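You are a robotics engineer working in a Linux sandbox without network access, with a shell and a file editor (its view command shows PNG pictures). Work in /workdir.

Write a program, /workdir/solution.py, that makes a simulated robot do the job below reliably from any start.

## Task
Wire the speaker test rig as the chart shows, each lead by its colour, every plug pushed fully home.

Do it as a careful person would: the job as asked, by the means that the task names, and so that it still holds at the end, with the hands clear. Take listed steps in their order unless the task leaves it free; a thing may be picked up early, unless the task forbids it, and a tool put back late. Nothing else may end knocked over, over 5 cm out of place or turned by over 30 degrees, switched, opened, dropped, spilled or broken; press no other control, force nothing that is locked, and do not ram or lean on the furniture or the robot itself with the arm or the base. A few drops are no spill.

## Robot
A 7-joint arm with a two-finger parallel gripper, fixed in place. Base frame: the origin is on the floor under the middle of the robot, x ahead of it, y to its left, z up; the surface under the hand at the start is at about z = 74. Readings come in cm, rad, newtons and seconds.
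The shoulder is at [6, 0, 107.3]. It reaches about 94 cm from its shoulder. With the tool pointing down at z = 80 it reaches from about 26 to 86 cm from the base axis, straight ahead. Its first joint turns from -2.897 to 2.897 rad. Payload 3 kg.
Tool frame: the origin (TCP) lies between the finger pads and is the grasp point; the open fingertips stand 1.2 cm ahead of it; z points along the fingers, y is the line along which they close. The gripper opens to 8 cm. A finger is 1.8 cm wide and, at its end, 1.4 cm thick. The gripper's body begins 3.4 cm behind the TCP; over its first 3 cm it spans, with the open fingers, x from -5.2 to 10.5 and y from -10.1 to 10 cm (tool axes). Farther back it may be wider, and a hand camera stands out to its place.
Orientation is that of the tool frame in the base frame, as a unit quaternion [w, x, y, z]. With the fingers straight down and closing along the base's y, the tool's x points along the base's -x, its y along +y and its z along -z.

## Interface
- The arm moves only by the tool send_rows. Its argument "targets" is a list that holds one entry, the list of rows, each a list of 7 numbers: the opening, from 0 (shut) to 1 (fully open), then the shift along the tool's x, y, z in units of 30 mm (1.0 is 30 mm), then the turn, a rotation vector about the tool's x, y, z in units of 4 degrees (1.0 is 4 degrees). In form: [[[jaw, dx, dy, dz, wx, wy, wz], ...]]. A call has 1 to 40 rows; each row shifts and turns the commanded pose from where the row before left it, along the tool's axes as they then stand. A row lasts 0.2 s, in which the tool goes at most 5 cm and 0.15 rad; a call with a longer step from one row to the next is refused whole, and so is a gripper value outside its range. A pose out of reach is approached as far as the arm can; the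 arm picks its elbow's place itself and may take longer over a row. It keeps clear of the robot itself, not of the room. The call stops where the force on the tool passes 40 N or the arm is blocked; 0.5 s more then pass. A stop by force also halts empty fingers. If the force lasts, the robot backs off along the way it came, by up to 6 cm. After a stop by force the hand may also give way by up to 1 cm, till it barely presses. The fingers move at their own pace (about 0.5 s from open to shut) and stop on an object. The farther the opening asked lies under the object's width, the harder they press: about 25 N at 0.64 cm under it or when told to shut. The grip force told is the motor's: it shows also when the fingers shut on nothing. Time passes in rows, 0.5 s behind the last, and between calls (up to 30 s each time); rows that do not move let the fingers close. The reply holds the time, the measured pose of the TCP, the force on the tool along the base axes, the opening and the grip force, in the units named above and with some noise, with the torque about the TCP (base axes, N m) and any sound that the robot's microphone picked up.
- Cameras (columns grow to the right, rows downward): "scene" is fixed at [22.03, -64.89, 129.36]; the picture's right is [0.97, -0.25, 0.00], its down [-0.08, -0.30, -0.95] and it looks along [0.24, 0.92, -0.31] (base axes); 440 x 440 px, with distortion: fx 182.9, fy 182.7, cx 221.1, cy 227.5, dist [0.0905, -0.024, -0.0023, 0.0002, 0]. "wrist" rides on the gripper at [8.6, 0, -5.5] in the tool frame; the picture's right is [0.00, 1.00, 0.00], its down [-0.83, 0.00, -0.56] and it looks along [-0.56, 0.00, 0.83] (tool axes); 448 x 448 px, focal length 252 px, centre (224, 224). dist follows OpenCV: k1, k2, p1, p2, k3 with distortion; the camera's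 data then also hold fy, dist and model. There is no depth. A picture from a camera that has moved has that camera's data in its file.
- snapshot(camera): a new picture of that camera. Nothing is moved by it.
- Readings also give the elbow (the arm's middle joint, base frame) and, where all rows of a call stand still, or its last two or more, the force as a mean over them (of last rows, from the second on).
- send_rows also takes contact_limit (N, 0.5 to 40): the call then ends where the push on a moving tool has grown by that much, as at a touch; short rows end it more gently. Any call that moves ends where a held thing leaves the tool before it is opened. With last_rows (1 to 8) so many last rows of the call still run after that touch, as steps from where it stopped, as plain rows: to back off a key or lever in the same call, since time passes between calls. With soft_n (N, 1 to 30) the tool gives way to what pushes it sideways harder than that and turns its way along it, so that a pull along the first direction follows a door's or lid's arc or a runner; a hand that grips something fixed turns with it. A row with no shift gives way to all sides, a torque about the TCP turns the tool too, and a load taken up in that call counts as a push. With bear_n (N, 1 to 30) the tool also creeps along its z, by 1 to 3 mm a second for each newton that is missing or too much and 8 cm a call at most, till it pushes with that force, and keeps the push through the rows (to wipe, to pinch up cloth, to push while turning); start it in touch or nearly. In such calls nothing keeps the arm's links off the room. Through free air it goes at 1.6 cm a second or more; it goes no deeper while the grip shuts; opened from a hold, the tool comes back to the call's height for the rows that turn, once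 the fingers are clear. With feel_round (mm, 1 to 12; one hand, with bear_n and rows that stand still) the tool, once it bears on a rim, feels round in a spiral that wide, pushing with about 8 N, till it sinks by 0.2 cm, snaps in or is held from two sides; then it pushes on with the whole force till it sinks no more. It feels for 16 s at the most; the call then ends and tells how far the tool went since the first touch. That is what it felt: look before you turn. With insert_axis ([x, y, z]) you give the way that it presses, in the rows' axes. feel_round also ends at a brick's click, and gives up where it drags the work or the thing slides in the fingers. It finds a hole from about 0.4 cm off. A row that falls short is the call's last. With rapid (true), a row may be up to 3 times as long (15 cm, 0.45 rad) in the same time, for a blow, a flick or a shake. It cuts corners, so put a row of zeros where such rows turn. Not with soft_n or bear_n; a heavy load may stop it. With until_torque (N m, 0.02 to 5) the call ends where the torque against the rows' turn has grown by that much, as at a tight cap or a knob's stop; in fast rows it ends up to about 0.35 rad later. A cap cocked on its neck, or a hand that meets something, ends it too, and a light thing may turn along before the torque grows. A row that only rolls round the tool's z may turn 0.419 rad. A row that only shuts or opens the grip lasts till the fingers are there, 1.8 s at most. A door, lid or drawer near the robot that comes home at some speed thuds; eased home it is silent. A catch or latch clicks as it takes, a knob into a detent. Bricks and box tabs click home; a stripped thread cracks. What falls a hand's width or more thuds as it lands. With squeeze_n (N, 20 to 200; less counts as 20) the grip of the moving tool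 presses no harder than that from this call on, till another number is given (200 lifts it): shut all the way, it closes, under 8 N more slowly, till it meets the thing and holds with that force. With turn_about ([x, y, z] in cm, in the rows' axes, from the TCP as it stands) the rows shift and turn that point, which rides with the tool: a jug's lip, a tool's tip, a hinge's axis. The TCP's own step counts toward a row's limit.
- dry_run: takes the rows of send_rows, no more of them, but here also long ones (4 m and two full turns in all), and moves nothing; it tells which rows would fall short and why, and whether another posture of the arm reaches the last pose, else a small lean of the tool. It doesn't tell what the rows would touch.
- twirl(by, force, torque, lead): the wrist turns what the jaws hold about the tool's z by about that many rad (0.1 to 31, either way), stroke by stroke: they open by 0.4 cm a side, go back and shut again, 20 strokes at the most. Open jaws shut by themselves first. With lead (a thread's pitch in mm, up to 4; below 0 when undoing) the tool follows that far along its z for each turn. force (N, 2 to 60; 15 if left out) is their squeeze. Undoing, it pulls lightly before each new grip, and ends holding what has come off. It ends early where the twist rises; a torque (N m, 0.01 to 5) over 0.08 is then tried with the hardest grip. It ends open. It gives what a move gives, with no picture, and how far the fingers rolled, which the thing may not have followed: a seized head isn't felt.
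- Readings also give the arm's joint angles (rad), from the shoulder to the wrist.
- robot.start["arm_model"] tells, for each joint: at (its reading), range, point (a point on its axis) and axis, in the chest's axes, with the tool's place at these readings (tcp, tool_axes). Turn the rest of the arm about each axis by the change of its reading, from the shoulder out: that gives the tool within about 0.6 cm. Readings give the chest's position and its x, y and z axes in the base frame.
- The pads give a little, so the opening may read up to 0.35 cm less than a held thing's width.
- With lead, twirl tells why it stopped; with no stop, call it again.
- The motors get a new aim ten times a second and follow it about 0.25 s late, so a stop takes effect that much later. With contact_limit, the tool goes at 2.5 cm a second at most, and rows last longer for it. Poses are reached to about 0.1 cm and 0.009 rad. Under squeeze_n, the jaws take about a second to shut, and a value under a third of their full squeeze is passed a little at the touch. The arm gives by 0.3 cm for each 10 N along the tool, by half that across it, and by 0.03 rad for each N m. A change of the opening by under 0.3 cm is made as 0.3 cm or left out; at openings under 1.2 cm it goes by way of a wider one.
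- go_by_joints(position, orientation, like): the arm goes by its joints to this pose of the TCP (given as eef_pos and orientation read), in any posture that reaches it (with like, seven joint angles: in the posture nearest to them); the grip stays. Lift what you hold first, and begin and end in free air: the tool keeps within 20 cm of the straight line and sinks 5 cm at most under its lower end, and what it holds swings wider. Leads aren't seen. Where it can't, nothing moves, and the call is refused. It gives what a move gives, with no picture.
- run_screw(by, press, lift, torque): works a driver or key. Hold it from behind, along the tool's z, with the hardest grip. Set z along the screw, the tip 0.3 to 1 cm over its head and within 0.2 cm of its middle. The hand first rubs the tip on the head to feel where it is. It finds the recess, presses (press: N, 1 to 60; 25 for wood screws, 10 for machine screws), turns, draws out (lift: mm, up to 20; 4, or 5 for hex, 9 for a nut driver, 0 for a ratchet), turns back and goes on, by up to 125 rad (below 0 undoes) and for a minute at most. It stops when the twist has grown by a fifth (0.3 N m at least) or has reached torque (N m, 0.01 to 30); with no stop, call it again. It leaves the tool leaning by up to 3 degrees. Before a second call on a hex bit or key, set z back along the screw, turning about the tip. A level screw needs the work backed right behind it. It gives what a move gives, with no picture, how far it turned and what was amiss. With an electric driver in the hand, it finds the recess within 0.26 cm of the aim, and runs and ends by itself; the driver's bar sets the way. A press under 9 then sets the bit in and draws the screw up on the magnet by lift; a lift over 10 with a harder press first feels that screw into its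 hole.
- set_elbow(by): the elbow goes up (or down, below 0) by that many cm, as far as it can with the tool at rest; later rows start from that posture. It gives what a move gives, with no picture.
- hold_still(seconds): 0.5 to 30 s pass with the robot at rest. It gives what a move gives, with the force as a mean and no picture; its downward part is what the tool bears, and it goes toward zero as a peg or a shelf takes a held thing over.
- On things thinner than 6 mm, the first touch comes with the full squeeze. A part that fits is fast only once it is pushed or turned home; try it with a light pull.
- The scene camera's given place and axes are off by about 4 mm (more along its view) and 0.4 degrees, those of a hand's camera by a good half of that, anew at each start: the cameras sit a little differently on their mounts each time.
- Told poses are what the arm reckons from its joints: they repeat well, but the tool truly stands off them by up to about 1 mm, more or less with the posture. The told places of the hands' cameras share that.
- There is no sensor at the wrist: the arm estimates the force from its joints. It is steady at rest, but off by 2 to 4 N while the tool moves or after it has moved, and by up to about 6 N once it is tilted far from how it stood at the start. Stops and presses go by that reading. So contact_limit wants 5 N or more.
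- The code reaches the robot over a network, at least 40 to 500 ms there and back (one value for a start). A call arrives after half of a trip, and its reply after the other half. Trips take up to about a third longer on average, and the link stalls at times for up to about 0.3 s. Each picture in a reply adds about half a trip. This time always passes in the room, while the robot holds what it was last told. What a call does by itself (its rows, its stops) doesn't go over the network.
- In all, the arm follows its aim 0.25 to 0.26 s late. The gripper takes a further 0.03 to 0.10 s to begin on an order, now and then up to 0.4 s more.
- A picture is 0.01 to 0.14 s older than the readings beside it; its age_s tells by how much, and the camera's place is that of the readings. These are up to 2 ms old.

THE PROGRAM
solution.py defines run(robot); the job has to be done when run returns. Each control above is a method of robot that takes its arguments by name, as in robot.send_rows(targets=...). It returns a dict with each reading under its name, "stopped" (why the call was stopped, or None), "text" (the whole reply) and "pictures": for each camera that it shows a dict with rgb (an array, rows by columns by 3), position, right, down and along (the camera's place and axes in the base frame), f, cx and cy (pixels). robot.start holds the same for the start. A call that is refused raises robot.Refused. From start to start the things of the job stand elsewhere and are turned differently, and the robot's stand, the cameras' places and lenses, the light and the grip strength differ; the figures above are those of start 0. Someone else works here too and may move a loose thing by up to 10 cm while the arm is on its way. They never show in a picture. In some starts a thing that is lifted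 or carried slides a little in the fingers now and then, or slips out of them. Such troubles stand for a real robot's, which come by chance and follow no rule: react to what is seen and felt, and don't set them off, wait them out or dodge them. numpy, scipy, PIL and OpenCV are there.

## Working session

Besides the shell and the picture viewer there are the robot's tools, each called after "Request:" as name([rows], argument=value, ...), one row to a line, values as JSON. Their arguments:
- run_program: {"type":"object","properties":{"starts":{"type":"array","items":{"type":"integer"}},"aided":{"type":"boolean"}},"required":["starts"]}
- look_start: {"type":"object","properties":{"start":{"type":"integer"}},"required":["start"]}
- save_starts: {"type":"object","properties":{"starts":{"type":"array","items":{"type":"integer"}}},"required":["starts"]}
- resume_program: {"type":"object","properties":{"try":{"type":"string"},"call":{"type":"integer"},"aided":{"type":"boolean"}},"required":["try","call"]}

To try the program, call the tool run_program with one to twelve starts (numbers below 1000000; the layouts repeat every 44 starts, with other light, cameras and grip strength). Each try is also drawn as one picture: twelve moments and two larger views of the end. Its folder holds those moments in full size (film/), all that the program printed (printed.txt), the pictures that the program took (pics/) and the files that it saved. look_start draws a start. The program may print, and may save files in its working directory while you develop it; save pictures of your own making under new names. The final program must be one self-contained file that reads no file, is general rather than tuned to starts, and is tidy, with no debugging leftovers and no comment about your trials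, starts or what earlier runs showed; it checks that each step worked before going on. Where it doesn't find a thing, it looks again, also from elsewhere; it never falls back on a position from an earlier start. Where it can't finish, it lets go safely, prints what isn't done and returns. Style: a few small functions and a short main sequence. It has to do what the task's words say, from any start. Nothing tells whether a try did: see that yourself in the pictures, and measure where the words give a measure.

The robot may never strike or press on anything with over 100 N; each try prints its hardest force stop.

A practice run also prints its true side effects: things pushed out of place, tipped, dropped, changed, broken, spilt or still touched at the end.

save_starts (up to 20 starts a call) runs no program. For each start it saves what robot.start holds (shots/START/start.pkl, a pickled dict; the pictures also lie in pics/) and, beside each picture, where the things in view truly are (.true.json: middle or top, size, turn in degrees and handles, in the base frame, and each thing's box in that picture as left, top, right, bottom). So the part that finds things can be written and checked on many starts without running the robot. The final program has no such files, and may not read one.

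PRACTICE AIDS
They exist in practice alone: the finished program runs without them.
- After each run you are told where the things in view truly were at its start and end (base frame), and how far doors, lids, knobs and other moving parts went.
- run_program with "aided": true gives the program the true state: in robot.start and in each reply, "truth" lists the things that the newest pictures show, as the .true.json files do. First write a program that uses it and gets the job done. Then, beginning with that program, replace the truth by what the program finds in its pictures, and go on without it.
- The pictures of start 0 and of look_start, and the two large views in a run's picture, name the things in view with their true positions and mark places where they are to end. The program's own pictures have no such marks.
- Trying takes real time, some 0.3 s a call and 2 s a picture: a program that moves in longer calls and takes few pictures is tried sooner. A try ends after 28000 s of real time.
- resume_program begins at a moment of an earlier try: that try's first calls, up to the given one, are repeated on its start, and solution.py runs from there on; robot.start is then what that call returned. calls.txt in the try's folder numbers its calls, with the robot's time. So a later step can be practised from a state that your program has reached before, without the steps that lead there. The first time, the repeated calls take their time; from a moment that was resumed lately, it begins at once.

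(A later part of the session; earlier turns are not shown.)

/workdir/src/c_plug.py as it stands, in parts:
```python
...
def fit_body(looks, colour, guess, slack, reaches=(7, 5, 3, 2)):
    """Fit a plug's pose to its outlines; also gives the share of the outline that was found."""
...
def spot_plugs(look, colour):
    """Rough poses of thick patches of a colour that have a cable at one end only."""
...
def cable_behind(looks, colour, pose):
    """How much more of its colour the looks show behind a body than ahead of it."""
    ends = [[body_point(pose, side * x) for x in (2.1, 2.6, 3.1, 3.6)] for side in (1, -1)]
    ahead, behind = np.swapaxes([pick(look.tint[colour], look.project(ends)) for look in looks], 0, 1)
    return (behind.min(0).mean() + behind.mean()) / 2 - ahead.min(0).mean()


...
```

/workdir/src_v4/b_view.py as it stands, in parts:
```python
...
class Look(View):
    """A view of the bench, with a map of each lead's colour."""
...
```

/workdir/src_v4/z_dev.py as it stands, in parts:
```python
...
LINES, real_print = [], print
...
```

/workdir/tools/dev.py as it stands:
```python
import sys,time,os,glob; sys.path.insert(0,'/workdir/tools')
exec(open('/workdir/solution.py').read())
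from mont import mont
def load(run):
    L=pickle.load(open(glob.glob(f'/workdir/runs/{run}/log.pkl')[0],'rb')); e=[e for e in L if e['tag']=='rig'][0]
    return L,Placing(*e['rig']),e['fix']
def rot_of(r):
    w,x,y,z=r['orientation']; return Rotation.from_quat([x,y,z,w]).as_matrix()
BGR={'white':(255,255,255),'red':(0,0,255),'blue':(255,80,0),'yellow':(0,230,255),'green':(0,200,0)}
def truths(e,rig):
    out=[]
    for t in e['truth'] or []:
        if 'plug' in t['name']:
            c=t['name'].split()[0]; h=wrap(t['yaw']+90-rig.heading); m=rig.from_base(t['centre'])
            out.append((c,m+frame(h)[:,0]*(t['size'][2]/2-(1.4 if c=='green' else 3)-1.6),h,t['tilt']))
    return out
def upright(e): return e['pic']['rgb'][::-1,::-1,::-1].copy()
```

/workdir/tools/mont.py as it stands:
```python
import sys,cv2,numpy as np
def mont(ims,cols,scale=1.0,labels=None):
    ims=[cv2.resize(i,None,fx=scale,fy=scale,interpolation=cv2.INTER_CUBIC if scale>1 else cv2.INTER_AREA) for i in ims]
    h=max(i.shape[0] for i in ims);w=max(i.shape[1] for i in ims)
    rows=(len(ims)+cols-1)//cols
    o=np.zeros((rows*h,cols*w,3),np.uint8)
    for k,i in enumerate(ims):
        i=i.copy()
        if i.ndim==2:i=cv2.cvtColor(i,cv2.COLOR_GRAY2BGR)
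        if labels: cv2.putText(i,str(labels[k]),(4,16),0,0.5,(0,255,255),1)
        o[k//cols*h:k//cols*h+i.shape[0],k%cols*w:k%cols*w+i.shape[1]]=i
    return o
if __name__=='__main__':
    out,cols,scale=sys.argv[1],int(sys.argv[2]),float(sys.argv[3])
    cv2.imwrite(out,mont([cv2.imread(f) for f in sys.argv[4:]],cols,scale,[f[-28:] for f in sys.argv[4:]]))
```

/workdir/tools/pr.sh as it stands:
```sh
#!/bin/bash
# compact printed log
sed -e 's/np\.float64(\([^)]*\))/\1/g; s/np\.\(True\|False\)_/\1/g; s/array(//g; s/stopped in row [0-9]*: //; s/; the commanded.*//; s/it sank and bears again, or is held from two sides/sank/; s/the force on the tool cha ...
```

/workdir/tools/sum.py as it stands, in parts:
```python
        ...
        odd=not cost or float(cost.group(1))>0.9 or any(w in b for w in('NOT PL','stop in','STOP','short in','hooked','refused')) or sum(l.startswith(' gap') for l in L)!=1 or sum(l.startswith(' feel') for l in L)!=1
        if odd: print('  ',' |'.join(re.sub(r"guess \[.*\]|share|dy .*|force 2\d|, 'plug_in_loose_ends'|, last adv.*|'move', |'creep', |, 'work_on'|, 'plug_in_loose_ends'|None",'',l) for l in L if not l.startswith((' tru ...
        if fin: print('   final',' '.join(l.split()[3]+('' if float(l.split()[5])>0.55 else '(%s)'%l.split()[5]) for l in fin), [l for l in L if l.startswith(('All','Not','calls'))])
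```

Request:
run_program(starts=[82,83,84,85,87,119,122,125,108,120,102,104])

```text
start 82: the program ran to its end; ended at 1219 s after 859 calls; force stops 0; side effects: none; picture: runs/036_start82/film.png
truly, at the start (base frame, cm): white lead middle [34.2, 27.8, 74.3]; white plug middle [34.2, 40.6, 74.7], turned -16.0 degrees; white plug middle [40.9, 38.8, 74.7], turned -16.0 degrees; red lead middle [14.0, 41.9, 74.3]; red plug middle [23.2, 50.9, 74.7], turned -61.0 degrees; red plug middle [26.6, 44.8, 74.7], turned -61.0 degrees; blue lead middle [40.3, 12.0, 74.3]; blue plug middle [50.0, 19.7, 74.7], turned -67.0 degrees; blue plug middle [53.4, 13.9, 74.7], turned -68.0 degrees; yellow lead middle [33.3, 19.2, 74.4]; yellow plug middle [42.7, 29.6, 74.7], turned -48.0 degrees; yellow plug middle [44.6, 22.3, 74.7], turned -52.0 degrees; green lead middle [52.5, -3.1, 74.3]; green plug middle [57.5, 8.0, 74.7], turned -41.0 degrees; green plug middle [62.7, 3.4, 74.7], turned -41.0 degrees
truly, at the end (base frame, cm): white lead middle [26.1, 46.5, 76.4]; white plug middle [29.8, 59.5, 78.5], turned -45.0 degrees; white plug middle [39.7, 49.6, 78.5], turned -45.0 degrees; red lead middle [29.7, 42.8, 76.3]; red plug middle [33.4, 56.0, 78.5], turned -45.0 degrees; red plug middle [42.9, 46.4, 78.5], turned -45.0 degrees; blue lead middle [41.4, 10.9, 74.3]; blue plug middle [53.1, 13.2, 74.7], turned -91.0 degrees; blue plug middle [54.0, 11.7, 74.7], turned -75.0 degrees; yellow lead middle [47.6, 25.0, 76.3]; yellow plug middle [51.1, 38.3, 78.5], turned -45.0 degrees; yellow plug middle [61.0, 28.4, 78.5], turned -45.0 degrees; green lead middle [62.3, 10.1, 76.4]; green plug middle [66.0, 22.2, 78.5], turned -45.0 degrees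; green plug middle [74.2, 14.1, 78.5], turned -45.0 degrees
Not done: some plugs could not be found, taken or pushed home. Sockets with no plug home, counted from the left: [5, 7]
calls 858 pictures 231 time 1214.8

start 83: the program ran to its end; ended at 827 s after 479 calls; force stops 0; side effects: none; picture: runs/036_start83/film.png
truly, at the start (base frame, cm): white lead middle [40.1, 31.8, 74.3]; white plug middle [41.3, 44.2, 74.7], turned -21.0 degrees; white plug middle [48.0, 42.5, 74.7], turned -25.0 degrees; red lead middle [24.6, 44.3, 74.3]; red plug middle [33.5, 53.6, 74.7], turned -59.0 degrees; red plug middle [37.1, 47.6, 74.7], turned -59.0 degrees; blue lead middle [57.2, 18.2, 74.3]; blue plug middle [65.8, 27.7, 74.7], turned -58.0 degrees; blue plug middle [69.6, 21.8, 74.7], turned -58.0 degrees; yellow lead middle [44.1, 30.8, 74.4]; yellow plug middle [53.3, 39.7, 74.7], turned -63.0 degrees; yellow plug middle [56.7, 33.6, 74.7], turned -58.0 degrees; green lead middle [67.7, -0.3, 74.3]; green plug middle [68.9, 11.8, 74.7], turned -23.0 degrees; green plug middle [75.4, 9.1, 74.7], turned -23.0 degrees
truly, at the end (base frame, cm): white lead middle [38.3, 48.8, 76.3]; white plug middle [40.4, 63.1, 78.5], turned -45.0 degrees; white plug middle [50.3, 53.2, 78.5], turned -45.0 degrees; red lead middle [39.6, 47.7, 76.4]; red plug middle [44.0, 59.5, 78.5], turned -45.0 degrees; red plug middle [53.5, 50.0, 78.5], turned -45.0 degrees; blue lead middle [54.7, 32.0, 76.3]; yellow lead middle [58.7, 28.3, 76.2]
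All ten plugs are home.
calls 478 pictures 76 time 820.3

start 84: the program ran to its end; ended at 689 s after 407 calls; force stops 0; side effects: none; picture: runs/036_start84/film.png
truly, at the start (base frame, cm): white lead middle [42.4, -4.4, 74.3]; white plug middle [55.1, -6.5, 74.7], turned -115.0 degrees; white plug middle [52.1, -12.9, 74.7], turned -115.0 degrees; red lead middle [47.1, 8.4, 74.3]; red plug middle [59.9, 10.1, 74.7], turned -98.0 degrees; red plug middle [58.9, 3.2, 74.7], turned -98.0 degrees; blue lead middle [45.5, -30.9, 74.3]; blue plug middle [57.8, -34.6, 74.7], turned -123.0 degrees; blue plug middle [54.0, -40.5, 74.7], turned -123.0 degrees; yellow lead middle [43.1, -27.7, 74.4]; yellow plug middle [53.8, -20.7, 74.7], turned -72.0 degrees; yellow plug middle [56.1, -27.4, 74.7], turned -76.0 degrees; green lead middle [42.3, -58.6, 74.3]; green plug middle [49.9, -49.2, 74.7], turned -56.0 degrees; green plug middle [53.9, -55.0, 74.7], turned -56.0 degrees
truly, at the end (base frame, cm): white lead middle [51.5, 2.7, 76.5]; white plug middle [63.2, 11.0, 78.5], turned -90.0 degrees; white plug middle [63.2, -3.0, 78.5], turned -90.0 degrees; red lead middle [51.5, 0.4, 76.3]; red plug middle [63.2, 6.0, 78.5], turned -90.0 degrees; red plug middle [63.2, -7.5, 78.5], turned -90.0 degrees; blue lead middle [51.3, -20.9, 76.4]; blue plug middle [63.2, -14.5, 78.5], turned -90.0 degrees; blue plug middle [63.2, -28.0, 78.5], turned -90.0 degrees; yellow lead middle [51.4, -26.0, 76.3]; yellow plug middle [63.2, -19.0, 78.5], turned -90.0 degrees; yellow plug middle [63.2, -33.0, 78.5], turned -90.0 degrees; green lead middle [51.2, -46.7, 76.3]; green plug middle [62.4, -41.0, 78.5], turned -90.0 degrees; green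 plug middle [62.4, -52.5, 78.5], turned -90.0 degrees
truly, parts that move: door lever turns from 0 (shut) to 40 (open) degrees: -0 at the start, -0 to -0 on the way, -0 at the end
All ten plugs are home.
calls 406 pictures 68 time 682.2

start 85: the program ran to its end; ended at 972 s after 483 calls; force stops 0; side effects: none; picture: runs/036_start85/film.png
truly, at the start (base frame, cm): white lead middle [39.8, 41.0, 74.3]; white plug middle [49.6, 49.4, 74.7], turned -66.0 degrees; white plug middle [52.5, 43.0, 74.7], turned -66.0 degrees; red lead middle [28.2, 41.7, 74.3]; red plug middle [33.7, 53.3, 74.7], turned -41.0 degrees; red plug middle [39.0, 48.7, 74.7], turned -41.0 degrees; blue lead middle [58.8, 11.3, 74.3]; blue plug middle [62.5, 23.6, 74.7], turned -33.0 degrees; blue plug middle [68.4, 19.8, 74.7], turned -33.0 degrees; yellow lead middle [49.5, 26.4, 74.3]; yellow plug middle [58.3, 35.8, 74.7], turned -59.0 degrees; yellow plug middle [61.9, 29.8, 74.7], turned -59.0 degrees; green lead middle [71.3, 2.8, 74.3]; green plug middle [76.5, 13.7, 74.7], turned -43.0 degrees; green plug middle [81.7, 9.0, 74.7], turned -43.0 degrees
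truly, at the end (base frame, cm): white lead middle [38.9, 48.4, 76.7]; white plug middle [40.4, 63.1, 78.5], turned -45.0 degrees; white plug middle [50.3, 53.2, 78.5], turned -45.0 degrees; red lead middle [40.0, 46.9, 76.4]; red plug middle [44.0, 59.5, 78.5], turned -45.0 degrees; red plug middle [53.5, 50.0, 78.5], turned -45.0 degrees; blue plug middle [68.0, 35.5, 78.5], turned -45.0 degrees; yellow lead middle [58.2, 28.6, 76.3]; yellow plug middle [71.6, 32.0, 78.5], turned -45.0 degrees; green lead middle [72.8, 13.8, 76.3]; green plug middle [76.6, 25.7, 78.5], turned -45.0 degrees; green plug middle [84.8, 17.6, 78.5], turned -45.0 degrees
All ten plugs are home.
calls 482 pictures 94 time 964.2

start 87: the program ran to its end; ended at 641 s after 419 calls; force stops 0; side effects: none; picture: runs/036_start87/film.png
truly, at the start (base frame, cm): white lead middle [44.0, 25.3, 74.3]; white plug middle [47.4, 37.7, 74.7], turned -31.0 degrees; white plug middle [53.4, 34.1, 74.7], turned -31.0 degrees; red lead middle [30.9, 43.3, 74.3]; red plug middle [39.6, 52.7, 74.7], turned -59.0 degrees; red plug middle [43.3, 46.8, 74.7], turned -59.0 degrees; blue lead middle [61.6, 6.8, 74.3]; blue plug middle [67.5, 18.3, 74.7], turned -43.0 degrees; blue plug middle [72.6, 13.5, 74.7], turned -43.0 degrees; yellow lead middle [53.8, 15.2, 74.3]; yellow plug middle [58.7, 27.2, 74.7], turned -38.0 degrees; yellow plug middle [64.2, 22.8, 74.7], turned -38.0 degrees; green lead middle [77.8, -5.6, 74.3]; green plug middle [78.0, 6.5, 74.7], turned -18.0 degrees; green plug middle [84.7, 4.4, 74.7], turned -18.0 degrees
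truly, at the end (base frame, cm): white lead middle [41.5, 38.4, 76.4]; white plug middle [44.0, 52.5, 78.5], turned -45.0 degrees; white plug middle [53.9, 42.6, 78.5], turned -45.0 degrees; red lead middle [42.9, 37.2, 76.1]; red plug middle [47.5, 48.9, 78.5], turned -45.0 degrees; red plug middle [57.1, 39.4, 78.5], turned -45.0 degrees; blue lead middle [59.6, 20.3, 76.5]; yellow lead middle [61.0, 18.8, 76.3]; green lead middle [76.3, 3.1, 76.3]
All ten plugs are home.
calls 418 pictures 75 time 633.6

start 119: the program ran to its end; ended at 711 s after 480 calls; force stops 0; side effects: none; picture: runs/036_start119/film.png
truly, at the start (base frame, cm): white lead middle [41.2, 26.6, 74.3]; white plug middle [49.4, 36.2, 74.7], turned -55.0 degrees; white plug middle [53.6, 30.7, 74.7], turned -59.0 degrees; red lead middle [31.6, 31.7, 74.3]; red plug middle [38.9, 42.5, 74.7], turned -43.0 degrees; red plug middle [42.7, 37.4, 74.7], turned -49.0 degrees; blue lead middle [64.4, 4.9, 74.3]; blue plug middle [66.0, 17.7, 74.7], turned -23.0 degrees; blue plug middle [72.4, 15.0, 74.7], turned -23.0 degrees; yellow lead middle [56.9, 17.9, 74.3]; yellow plug middle [61.3, 30.1, 74.7], turned -36.0 degrees; yellow plug middle [67.0, 26.0, 74.7], turned -36.0 degrees; green lead middle [73.3, 9.5, 74.3]; green plug middle [80.2, 20.0, 74.7], turned -77.0 degrees; green plug middle [81.7, 13.2, 74.7], turned -77.0 degrees
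truly, at the end (base frame, cm): white lead middle [45.1, 41.9, 76.3]; white plug middle [47.5, 56.0, 78.5], turned -45.0 degrees; white plug middle [57.4, 46.1, 78.5], turned -45.0 degrees; red lead middle [46.7, 40.7, 76.2]; red plug middle [51.1, 52.5, 78.5], turned -45.0 degrees; red plug middle [60.6, 42.9, 78.5], turned -45.0 degrees; blue lead middle [61.6, 25.2, 76.4]; blue plug middle [75.1, 28.4, 78.5], turned -45.0 degrees; yellow lead middle [65.3, 21.5, 76.3]; yellow plug middle [78.6, 24.9, 78.5], turned -45.0 degrees; green lead middle [83.6, 4.9, 76.4]; green plug middle [83.7, 18.7, 78.5], turned -45.0 degrees; green plug middle [91.9, 10.5, 78.5], turned -45.0 degrees
truly, parts that move: door lever turns from 0 (shut) to 40 (open) degrees: -0 at the start, -0 to -0 on the way, -0 at the end
All ten plugs are home.
calls 479 pictures 86 time 704.8

start 122: the program ran to its end; ended at 641 s after 409 calls; force stops 0; side effects: none; picture: runs/036_start122/film.png
truly, at the start (base frame, cm): white lead middle [44.7, 28.9, 74.4]; white plug middle [48.7, 41.2, 74.7], turned -32.0 degrees; white plug middle [53.5, 37.8, 74.7], turned -30.0 degrees; red lead middle [37.5, 34.2, 74.3]; red plug middle [37.6, 47.0, 74.7], turned -16.0 degrees; red plug middle [44.4, 45.1, 74.7], turned -16.0 degrees; blue lead middle [57.1, 8.7, 74.3]; blue plug middle [67.4, 16.4, 74.7], turned -69.0 degrees; blue plug middle [69.9, 9.9, 74.7], turned -69.0 degrees; yellow lead middle [46.4, 19.3, 74.4]; yellow plug middle [57.8, 24.4, 74.7], turned -85.0 degrees; yellow plug middle [59.6, 17.8, 74.7], turned -79.0 degrees; green lead middle [71.8, 2.2, 74.3]; green plug middle [81.4, 9.7, 74.7], turned -69.0 degrees; green plug middle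 [83.9, 3.1, 74.7], turned -69.0 degrees
truly, at the end (base frame, cm): white lead middle [46.9, 37.8, 77.1]; white plug middle [44.0, 52.5, 78.5], turned -45.0 degrees; white plug middle [53.9, 42.5, 78.5], turned -44.0 degrees; red lead middle [44.1, 35.6, 76.2]; red plug middle [47.5, 48.9, 78.5], turned -45.0 degrees; red plug middle [57.1, 39.4, 78.5], turned -45.0 degrees; blue lead middle [58.1, 21.6, 76.4]; yellow lead middle [60.7, 25.3, 77.4]
All ten plugs are home.
calls 408 pictures 69 time 634.6

start 125: the program ran to its end; ended at 872 s after 507 calls; force stops 0; side effects: none; picture: runs/036_start125/film.png
truly, at the start (base frame, cm): white lead middle [43.7, 36.9, 74.3]; white plug middle [51.7, 47.0, 74.7], turned -54.0 degrees; white plug middle [55.8, 41.3, 74.7], turned -54.0 degrees; red lead middle [29.9, 48.1, 74.3]; red plug middle [38.6, 57.6, 74.7], turned -58.0 degrees; red plug middle [42.3, 51.7, 74.7], turned -58.0 degrees; blue lead middle [60.7, 6.0, 74.4]; blue plug middle [59.6, 18.8, 74.7], turned -10.0 degrees; blue plug middle [66.5, 17.6, 74.7], turned -11.0 degrees; yellow lead middle [47.3, 28.6, 74.3]; yellow plug middle [58.0, 35.7, 74.7], turned -72.0 degrees; yellow plug middle [60.1, 29.0, 74.7], turned -72.0 degrees; green lead middle [68.9, 5.3, 74.3]; green plug middle [76.0, 15.0, 74.7], turned -51.0 degrees; green plug middle [80.2, 9.5, 74.7], turned -54.0 degrees
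truly, at the end (base frame, cm): white lead middle [41.6, 45.4, 76.2]; white plug middle [44.0, 59.5, 78.5], turned -45.0 degrees; white plug middle [53.9, 49.6, 78.5], turned -45.0 degrees; red lead middle [43.1, 43.9, 76.5]; red plug middle [47.5, 56.0, 78.5], turned -45.0 degrees; red plug middle [57.1, 46.5, 78.5], turned -45.0 degrees
truly, parts that move: door lever turns from 0 (shut) to 40 (open) degrees: -0 at the start, -0 to -0 on the way, -0 at the end
All ten plugs are home.
calls 506 pictures 85 time 864.7

start 108: the program ran to its end; ended at 991 s after 567 calls; force stops 0; side effects: none; picture: runs/036_start108/film.png
truly, at the start (base frame, cm): white lead middle [31.3, 33.3, 74.3]; white plug middle [42.1, 40.3, 74.7], turned -73.0 degrees; white plug middle [44.2, 33.6, 74.7], turned -73.0 degrees; red lead middle [16.2, 34.9, 74.3]; red plug middle [24.7, 44.6, 74.7], turned -57.0 degrees; red plug middle [28.5, 38.7, 74.7], turned -57.0 degrees; blue lead middle [48.0, 8.6, 74.3]; blue plug middle [54.4, 19.8, 74.7], turned -46.0 degrees; blue plug middle [59.3, 14.8, 74.7], turned -46.0 degrees; yellow lead middle [39.1, 18.5, 74.3]; yellow plug middle [47.1, 28.6, 74.7], turned -54.0 degrees; yellow plug middle [51.2, 22.9, 74.7], turned -54.0 degrees; green lead middle [60.5, -0.8, 74.3]; green plug middle [69.8, 7.0, 74.7], turned -67.0 degrees; green plug middle [72.6, 0.6, 74.7], turned -67.0 degrees
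truly, at the end (base frame, cm): white lead middle [30.7, 42.0, 76.5]; white plug middle [33.4, 56.0, 78.5], turned -45.0 degrees; white plug middle [43.3, 46.1, 78.5], turned -45.0 degrees; red lead middle [33.4, 39.2, 76.3]; red plug middle [36.9, 52.5, 78.5], turned -45.0 degrees; red plug middle [46.5, 42.9, 78.5], turned -45.0 degrees; blue lead middle [47.3, 25.5, 76.3]; blue plug middle [51.4, 38.0, 78.5], turned -45.0 degrees; blue plug middle [61.0, 28.4, 78.5], turned -45.0 degrees; yellow lead middle [51.1, 21.5, 76.3]; yellow plug middle [64.5, 24.9, 78.5], turned -45.0 degrees; green lead middle [65.7, 6.7, 76.3]; green plug middle [69.6, 18.7, 78.5], turned -45.0 degrees; green plug middle [77.7, 10.5, 78.5], turned -45.0 degrees
truly, parts that move: door lever turns from 0 (shut) to 40 (open) degrees: -0 at the start, -0 to -0 on the way, -0 at the end
All ten plugs are home.
calls 566 pictures 90 time 983.7

start 120: the program ran to its end; ended at 845 s after 458 calls; force stops 0; side effects: none; picture: runs/036_start120/film.png
truly, at the start (base frame, cm): white lead middle [29.7, 32.7, 74.3]; white plug middle [37.4, 43.1, 74.7], turned -52.0 degrees; white plug middle [41.6, 37.5, 74.7], turned -52.0 degrees; red lead middle [23.5, 42.9, 74.3]; red plug middle [28.0, 55.0, 74.7], turned -36.0 degrees; red plug middle [33.7, 50.9, 74.7], turned -36.0 degrees; blue lead middle [34.2, 11.0, 74.2]; blue plug middle [43.4, 20.0, 74.7], turned -62.0 degrees; blue plug middle [46.8, 13.8, 74.7], turned -62.0 degrees; yellow lead middle [52.3, 12.9, 74.3]; yellow plug middle [53.2, 25.7, 74.7], turned -20.0 degrees; yellow plug middle [59.8, 23.3, 74.7], turned -20.0 degrees; green lead middle [62.1, 3.1, 74.3]; green plug middle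 [68.0, 13.7, 74.7], turned -46.0 degrees; green plug middle [72.9, 8.6, 74.7], turned -46.0 degrees
truly, at the end (base frame, cm): white lead middle [31.2, 41.7, 76.3]; white plug middle [33.4, 56.0, 78.5], turned -45.0 degrees; white plug middle [43.3, 46.1, 78.5], turned -45.0 degrees; red lead middle [32.6, 40.1, 76.4]; red plug middle [36.9, 52.5, 78.5], turned -45.0 degrees; red plug middle [46.5, 42.9, 78.5], turned -45.0 degrees
All ten plugs are home.
calls 457 pictures 76 time 838.0

start 102: the program ran to its end; ended at 974 s after 516 calls; force stops 0; side effects: none; picture: runs/036_start102/film.png
truly, at the start (base frame, cm): white lead middle [36.5, -19.7, 74.3]; white plug middle [48.5, -15.1, 74.7], turned -85.0 degrees; white plug middle [49.1, -22.1, 74.7], turned -85.0 degrees; red lead middle [42.2, 1.5, 74.3]; red plug middle [54.3, 5.9, 74.7], turned -86.0 degrees; red plug middle [54.8, -1.1, 74.7], turned -86.0 degrees; blue lead middle [40.5, -47.6, 74.3]; blue plug middle [52.6, -43.3, 74.7], turned -85.0 degrees; blue plug middle [53.1, -50.3, 74.7], turned -90.0 degrees; yellow lead middle [42.3, -32.2, 74.3]; yellow plug middle [54.4, -27.8, 74.7], turned -86.0 degrees; yellow plug middle [54.9, -34.8, 74.7], turned -86.0 degrees; green lead middle [31.9, -51.6, 74.4]; green plug middle [42.3, -45.3, 74.7], turned -74.0 degrees; green plug middle [44.0, -52.2, 74.7], turned -78.0 degrees
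truly, at the end (base frame, cm): white lead middle [46.4, -5.5, 76.4]; white plug middle [58.2, 1.0, 78.5], turned -90.0 degrees; white plug middle [58.2, -13.0, 78.5], turned -90.0 degrees; red lead middle [46.3, -10.9, 76.3]; red plug middle [58.2, -4.0, 78.5], turned -90.0 degrees; red plug middle [58.2, -17.5, 78.5], turned -90.0 degrees; blue lead middle [46.8, -33.3, 76.3]; blue plug middle [58.2, -24.5, 78.5], turned -89.0 degrees; blue plug middle [58.2, -38.0, 78.5], turned -89.0 degrees; yellow lead middle [46.4, -35.1, 76.3]; yellow plug middle [58.2, -29.0, 78.5], turned -90.0 degrees; yellow plug middle [58.2, -43.0, 78.5], turned -90.0 degrees; green lead middle [46.2, -57.4, 76.3]; green plug middle [57.4, -51.0, 78.5], turned -90.0 degrees; green plug middle [57.4, -62.5, 78.5], turned -90.0 degrees; purple cloth middle [52.5, -84.0, 75.4], its own corners [[40.8, -78.9, 75.2], [43.0, -89.9, 74.1], [57.6, -93.8, 74.1], [61.4, -72.9, 74.1]], 34% lying open
All ten plugs are home.
calls 515 pictures 100 time 966.8

start 104: the program ran to its end; ended at 811 s after 448 calls; force stops 0; side effects: none; picture: runs/036_start104/film.png
truly, at the start (base frame, cm): white lead middle [36.0, 30.1, 74.3]; white plug middle [47.4, 36.1, 74.7], turned -78.0 degrees; white plug middle [48.8, 29.2, 74.7], turned -78.0 degrees; red lead middle [22.4, 29.1, 74.3]; red plug middle [33.4, 35.7, 74.7], turned -75.0 degrees; red plug middle [35.3, 29.0, 74.7], turned -75.0 degrees; blue lead middle [54.1, 2.2, 74.4]; blue plug middle [65.1, 9.8, 74.7], turned -70.0 degrees; blue plug middle [66.4, 2.9, 74.7], turned -68.0 degrees; yellow lead middle [47.2, 5.8, 74.4]; yellow plug middle [49.3, 19.1, 74.7], turned -21.0 degrees; yellow plug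 middle [55.3, 15.2, 74.7], turned -24.0 degrees; green lead middle [71.5, -11.7, 74.3]; green plug middle [73.4, 0.2, 74.7], turned -26.0 degrees; green plug middle [79.7, -2.8, 74.7], turned -26.0 degrees
truly, at the end (base frame, cm): white lead middle [36.9, 35.7, 76.4]; white plug middle [40.4, 48.9, 78.5], turned -45.0 degrees; white plug middle [50.3, 39.0, 78.5], turned -45.0 degrees; red lead middle [40.1, 32.5, 76.3]; red plug middle [44.0, 45.4, 78.5], turned -45.0 degrees; red plug middle [53.5, 35.8, 78.5], turned -45.0 degrees; blue lead middle [54.4, 18.2, 76.3]; blue plug middle [58.5, 30.9, 78.5], turned -45.0 degrees; blue plug middle [68.0, 21.3, 78.5], turned -45.0 degrees; yellow lead middle [58.5, 14.2, 76.3]; yellow plug middle [61.7, 27.7, 78.5], turned -45.0 degrees; yellow plug middle [71.6, 17.8, 78.5], turned -45.0 degrees; green lead middle [72.8, -0.4, 76.4]; green plug middle [76.6, 11.6, 78.5], turned -45.0 degrees; green plug middle [84.8, 3.4, 78.5], turned -45.0 degrees
All ten plugs are home.
calls 447 pictures 79 time 803.9
```

```bash
cd /workdir && bash tools/pr.sh 036_start82 | grep -v "^ \(held\|hole\|feel\|push\|lift\|above\)" | grep -v "^ gap .* [12]$" | sed "s/'move', //; s/'creep', //" | cut -c1-170 | awk '/blue/{p=1} p'; python3 - <<'EOF'
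exec(open('/workdir/tools/dev.py').read())
L,rig,fix=load('036_start82')
real_print(' '.join(f"{k}{e['tag'][0]}" for k,e in enumerate(L)))
EOF
```

```text
== 60 blue 6 [-17.3 -48.6 74.8 -24. -1.3 -0.1] cost 0.18 at [-0.5 -0. 1.4] head -24 tilt 15 w 3.0 side 0.0 fit score 4.0
 [261] stop in ['take', 'work_on']: contact
 short 0.61
 opening 0.00 force 7
 NOT PLUGGED
== 64 blue 6 [-17.3 -48.5 74.7 -25.6 -0.7 -0.7] cost 0.28 at [-0.5 0. 1.4] head -26 tilt 15 w 3.0 side -1.0 fit score 3.9
 [279] stop in ['take', 'work_on']: contact
 short 0.65
 opening 0.00 force 8
 NOT PLUGGED
== 68 blue 6 [-17.4 -48.8 74.8 -27.8 -1. 1.7] cost 0.31 at [-0.5 0. 1.4] head -28 tilt 15 w 2.3 side -1.0 fit score 3.9
 [297] stop in ['take', 'work_on']: contact
 short 0.64
 opening 0.00 force 1
 NOT PLUGGED
== 72 blue 6 [-17.6 -49.1 74.8 -28.3 -0.7 0.7] cost 0.29 at [-0.5 0. 1.4] head -18 tilt 15 w 3.3 side 0.0 fit score 3.9
 [315] stop in ['take', 'work_on']: contact
 short 0.60
 opening 0.00 force 22
 NOT PLUGGED
== 76 white 0 [-20.1 -19.1 74.7 8. 0.7 1.9] cost 0.02 at [-0.5 0. 0.9] head 8 tilt 15 w 3.0 side 0.0 fit score 4.3
 short 0.06
 opening 1.33 force 26
== 93 white 2 [-13.3 -20.4 74.6 -44. 0.7 4.6] cost 0.60 at [-0.2 -0.2 1. ] head -44 tilt 15 w 2.3 side 0.0 fit score 4.3
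 short 0.10
 opening 1.33 force 26
== 110 blue 6 [-17.7 -49.2 74.7 -27.3 -1.2 -0.5] cost 0.24 at [-0.5 0. 1.4] head -27 tilt 15 w 3.0 side 0.0 fit score 3.8
 [450] stop in ['take', 'work_on']: contact
 short 0.69
 opening 0.00 force 8
 NOT PLUGGED
== 114 green 9 [-17.4 -63. 74.6 4.4 0.7 -4.4] cost 0.00 at [-0.5 -0. 1. ] head 4 tilt 15 w 3.0 side 0.0 fit score 4.3
 short 0.11
 opening 1.33 force 24
== 131 green 8 [-16.5 -54. 74.7 59. -0.9 -11. ] cost 0.00 at [-0.5 0. 0.9] head 59 tilt 15 w 3.0 side 0.0 fit score 4.3
 short 0.08
 opening 1.33 force 25
== 148 blue 6 [-17.7 -49.3 74.8 -28.3 -1. 1.6] cost 0.37 at [-0.5 -0. 1.4] head -28 tilt 20 w 2.3 side 0.0 fit score 3.8
 [582] stop in ['take', 'work_on']: contact
 short 0.59
 opening 0.00 force 8
 NOT PLUGGED
== 152 blue 6 [-17.8 -49.5 74.8 -29.1 -1.2 -0.8] cost 0.32 at [-0.9 -0. 1.4] head -29 tilt 15 w 3.0 side 0.0 fit score 3.8
 [600] stop in ['take', 'work_on']: contact
 short 0.58
 opening 0.00 force 6
 NOT PLUGGED
== 156 blue 6 [-17.8 -49.5 74.8 -28.6 -0.7 1.1] cost 0.30 at [-0.5 -0. 1.4] head -29 tilt 20 w 3.0 side 0.0 fit score 3.8
 [618] stop in ['take', 'work_on']: contact
 short 0.65
 opening 0.00 force 9
 NOT PLUGGED
== 160 blue 6 [-18. -49.8 74.8 -28.8 -2. -0.9] cost 0.38 at [-0.9 0. 1.4] head -29 tilt 20 w 3.0 side 0.0 fit score 3.8
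 [636] stop in ['take', 'work_on']: contact
 short 0.65
 opening 0.00 force 7
 NOT PLUGGED
== 164 blue 6 [-18.1 -49.8 74.8 -29.6 -1.6 0.3] cost 0.21 at [-0.5 -0. 1.4] head -30 tilt 15 w 3.0 side 0.0 fit score 3.8
 [654] stop in ['take', 'work_on']: contact
 short 0.65
 opening 0.00 force 3
 NOT PLUGGED
== 168 blue 6 [-18.1 -49.9 74.8 -29.2 -1.4 -1.1] cost 0.28 at [-0.5 0. 1.4] head -29 tilt 20 w 3.0 side 0.0 fit score 3.8
 [672] stop in ['take', 'work_on']: contact
 short 0.59
 opening 0.00 force 8
 NOT PLUGGED
Not done: some plugs could not be found, taken or pushed home. Sockets with no plug home, counted from the left: [5, 7]
calls 858 pictures 231 time 1214.8
0r 1l 2l 3l 4l 5l 6l 7r 8r 9l 10l 11l 12l 13l 14p 15t 16p 17m 18l 19l 20p 21t 22p 23m 24l 25l 26p 27t 28p 29m 30l 31l 32p 33t 34p 35m 36l 37l 38p 39t 40l 41l 42l 43l 44l 45l 46l 47l 48l 49l 50l 51l 52l 53p 54t 55l 56l 57l 58l 59p 60t 61l 62l 63p 64t 65l 66l 67p 68t 69l 70l 71p 72t 73l 74l 75p 76t 77p 78m 79l 80l 81l 82l 83l 84l 85l 86l 87l 88l 89l 90l 91l 92p 93t 94p 95m 96l 97l 98l 99l 100l 101l 102l 103l 104l 105l 106l 107l 108l 109p 110t 111l 112l 113p 114t 115p 116m 117l 118l 119l 120l 121l 122l 123l 124l 125l 126l 127l 128l 129l 130p 131t 132p 133m 134l 135l 136l 137l 138l 139l 140l 141l 142l 143l 144l 145l 146l 147p 148t 149l 150l 151p 152t 153l 154l 155p 156t 157l 158l 159p 160t 161l 162l 163p 164t 165l 166l 167p 168t 169i 170i 171i 172i 173i 174i 175i 176i 177l 178l 179l 180l 181l 182l 183l 184l 185l 186l 187l 188i 189i 190i 191i 192i 193i 194i 195i 196l 197l 198l 199l 200l 201l 202l 203l 204l 205l 206l 207i 208i 209i 210i 211i 212i 213i 214i 215l 216l 217l 218l 219l 220l 221l 222l 223l 224l 225l 226i 227i 228i 229i 230i 231i 232i 233i 234l 235l 236l 237l 238l 239l 240l 241l 242l 243l 244l 245i 246i 247i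 248i 249i 250i 251i 252i
```

```bash
cd /workdir && bash tools/pr.sh 036_start82 | grep -A6 "^== 39" | cut -c1-200; python3 tools/show.py 036_start82 39 60 p36 p40 p41 p42
```

```text
== 39 white 0 [-11.8 -16.9 74.7 30.3 0.4 -0.3] cost 1.41 at [-5.7 0.1 0.7] head 27 tilt 8 w 2.2 side 0.0 CABLE score 4.1
 above [ 0.06 0.06 0. -0.43 0.28 -0.01] 0.61
 short 0.05
 opening 0.29 force 27
 put down at [-21.1 -25.8 75.4]
 NOT PLUGGED
== 54 white 0 [-17. -21.6 74.7 41.6 -0.6 -5.2] cost 0.00 at [-0.5 0. 0.9] head 42 tilt 15 w 3.0 side 0.0 fit score 4.4
```

View /workdir/v/a.png

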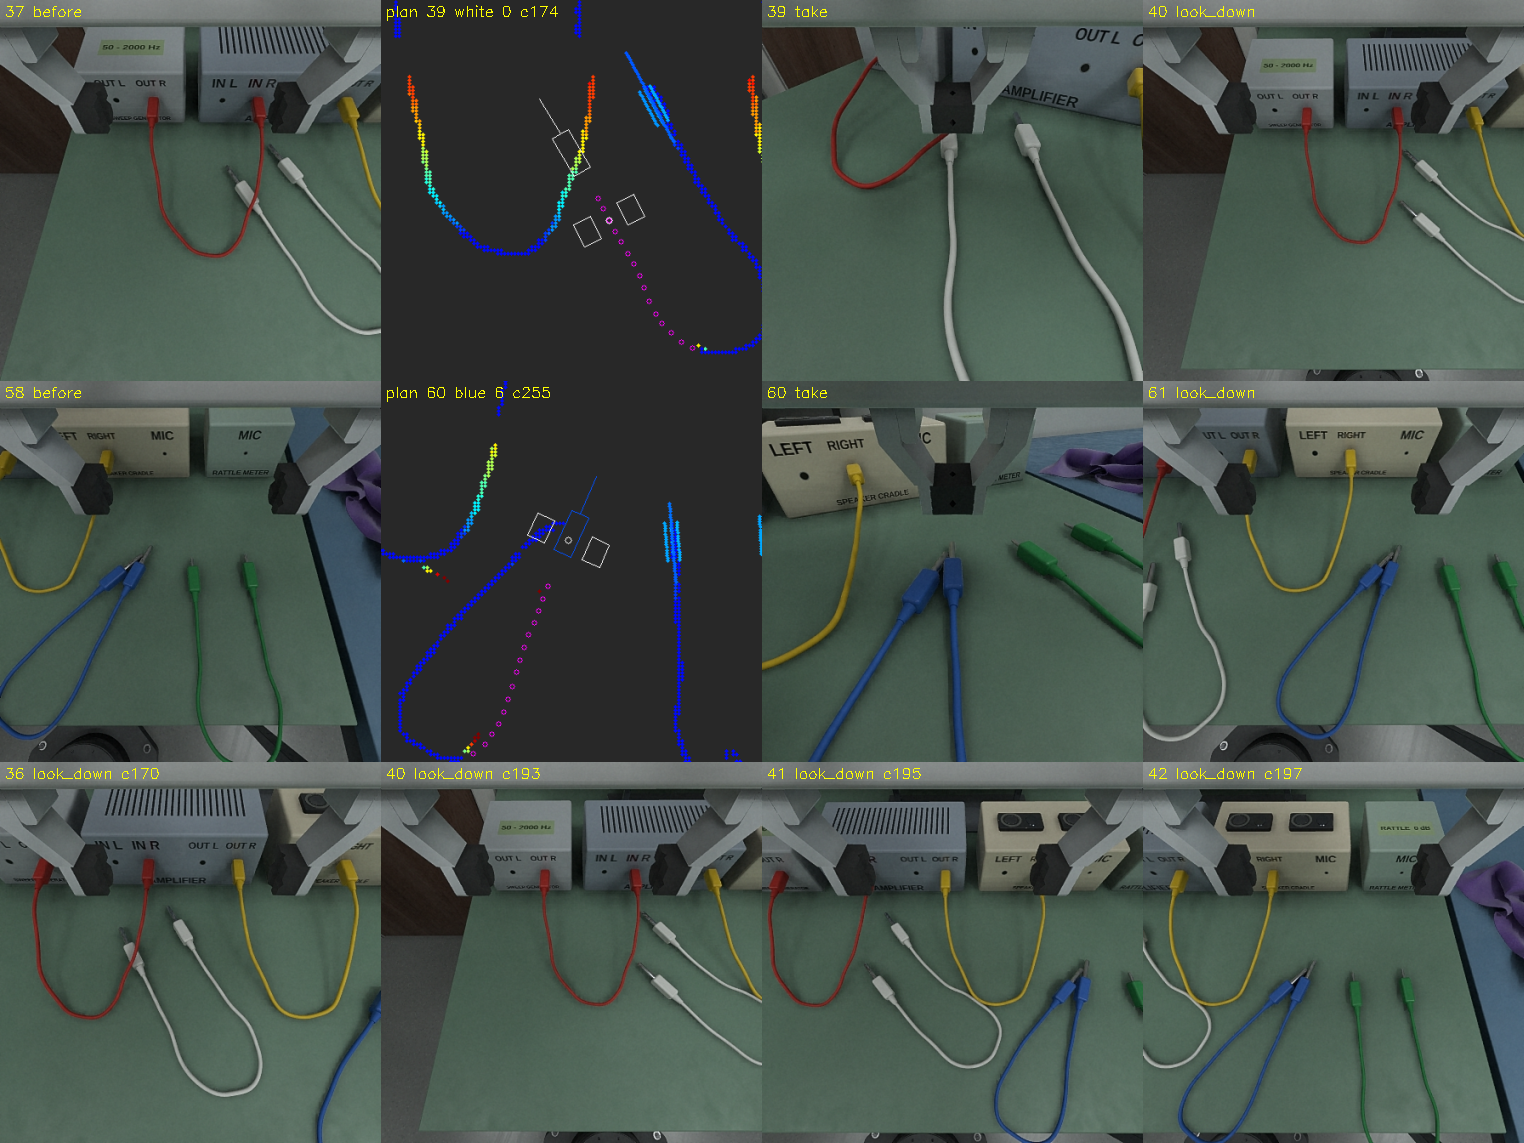

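```bash
cd /workdir && cat tools/dev.py && python3 - <<'EOF'
exec(open('/workdir/tools/dev.py').read())
print=real_print
L,rig,fix=load('036_start82')
for ks in ((57,58),(61,62),(165,166)):
    looks=[Look(L[k]['pic'],fix,rig) for k in ks]
    for look in looks:
        for r in spot_plugs(look,'blue'):
            pose,share=fit_body(looks,'blue',r.pose,(2,2,0.3,30,6,8))
            print(ks,r.pose.round(1),round(r.score,2),pose.round(1),round(share,2),round(cable_behind(looks,'blue',pose),2))
EOF
```

```text
import sys,time,os,glob; sys.path.insert(0,'/workdir/tools')
exec(open('/workdir/solution.py').read())
from mont import mont
def load(run):
    L=pickle.load(open(glob.glob(f'/workdir/runs/{run}/log.pkl')[0],'rb')); e=[e for e in L if e['tag']=='rig'][0]
    return L,Placing(*e['rig']),e['fix']
def rot_of(r):
    w,x,y,z=r['orientation']; return Rotation.from_quat([x,y,z,w]).as_matrix()
BGR={'white':(255,255,255),'red':(0,0,255),'blue':(255,80,0),'yellow':(0,230,255),'green':(0,200,0)}
def truths(e,rig):
    out=[]
    for t in e['truth'] or []:
        if 'plug' in t['name']:
            c=t['name'].split()[0]; h=wrap(t['yaw']+90-rig.heading); m=rig.from_base(t['centre'])
            out.append((c,m+frame(h)[:,0]*(t['size'][2]/2-(1.4 if c=='green' else 3)-1.6),h,t['tilt']))
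    return out
def upright(e): return e['pic']['rgb'][::-1,::-1,::-1].copy()
(57, 58) [-16.9 -48.6  74.7 -20.    0.    0. ] 1.42 [-17.3 -48.6  74.8 -24.   -1.3  -0.1] 0.72 0.99
(57, 58) [-17.5 -46.2  74.7 120.    0.    0. ] 1.41 [-17.6 -46.1  74.6 135.4   0.6  -5.4] 0.75 -1.0
(57, 58) [-16.9 -48.5  74.7 -20.    0.    0. ] 1.43 [-17.3 -48.6  74.8 -24.   -1.3   0.1] 0.71 0.99
(57, 58) [-18.1 -45.6  74.7 120.    0.    0. ] 1.41 [-17.6 -46.1  74.6 135.5   0.6  -5.4] 0.75 -1.0
(61, 62) [-17.3 -48.6  74.7 -30.    0.    0. ] 1.4 [-17.3 -48.5  74.7 -25.7  -0.7  -0.7] 0.68 1.0
(61, 62) [-17.2 -48.2  74.7 -20.    0.    0. ] 1.42 [-17.3 -48.5  74.7 -25.6  -0.7  -0.7] 0.68 1.0
(165, 166) [-17.5 -50.1  74.7 -30.    0.    0. ] 1.41 [-18.1 -49.9  74.8 -29.2  -1.3  -1. ] 0.63 0.99
(165, 166) [-17.9 -50.1  74.7 -30.    0.    0. ] 1.42 [-18.1 -49.9  74.8 -29.2  -1.4  -1.1] 0.63 0.99
```

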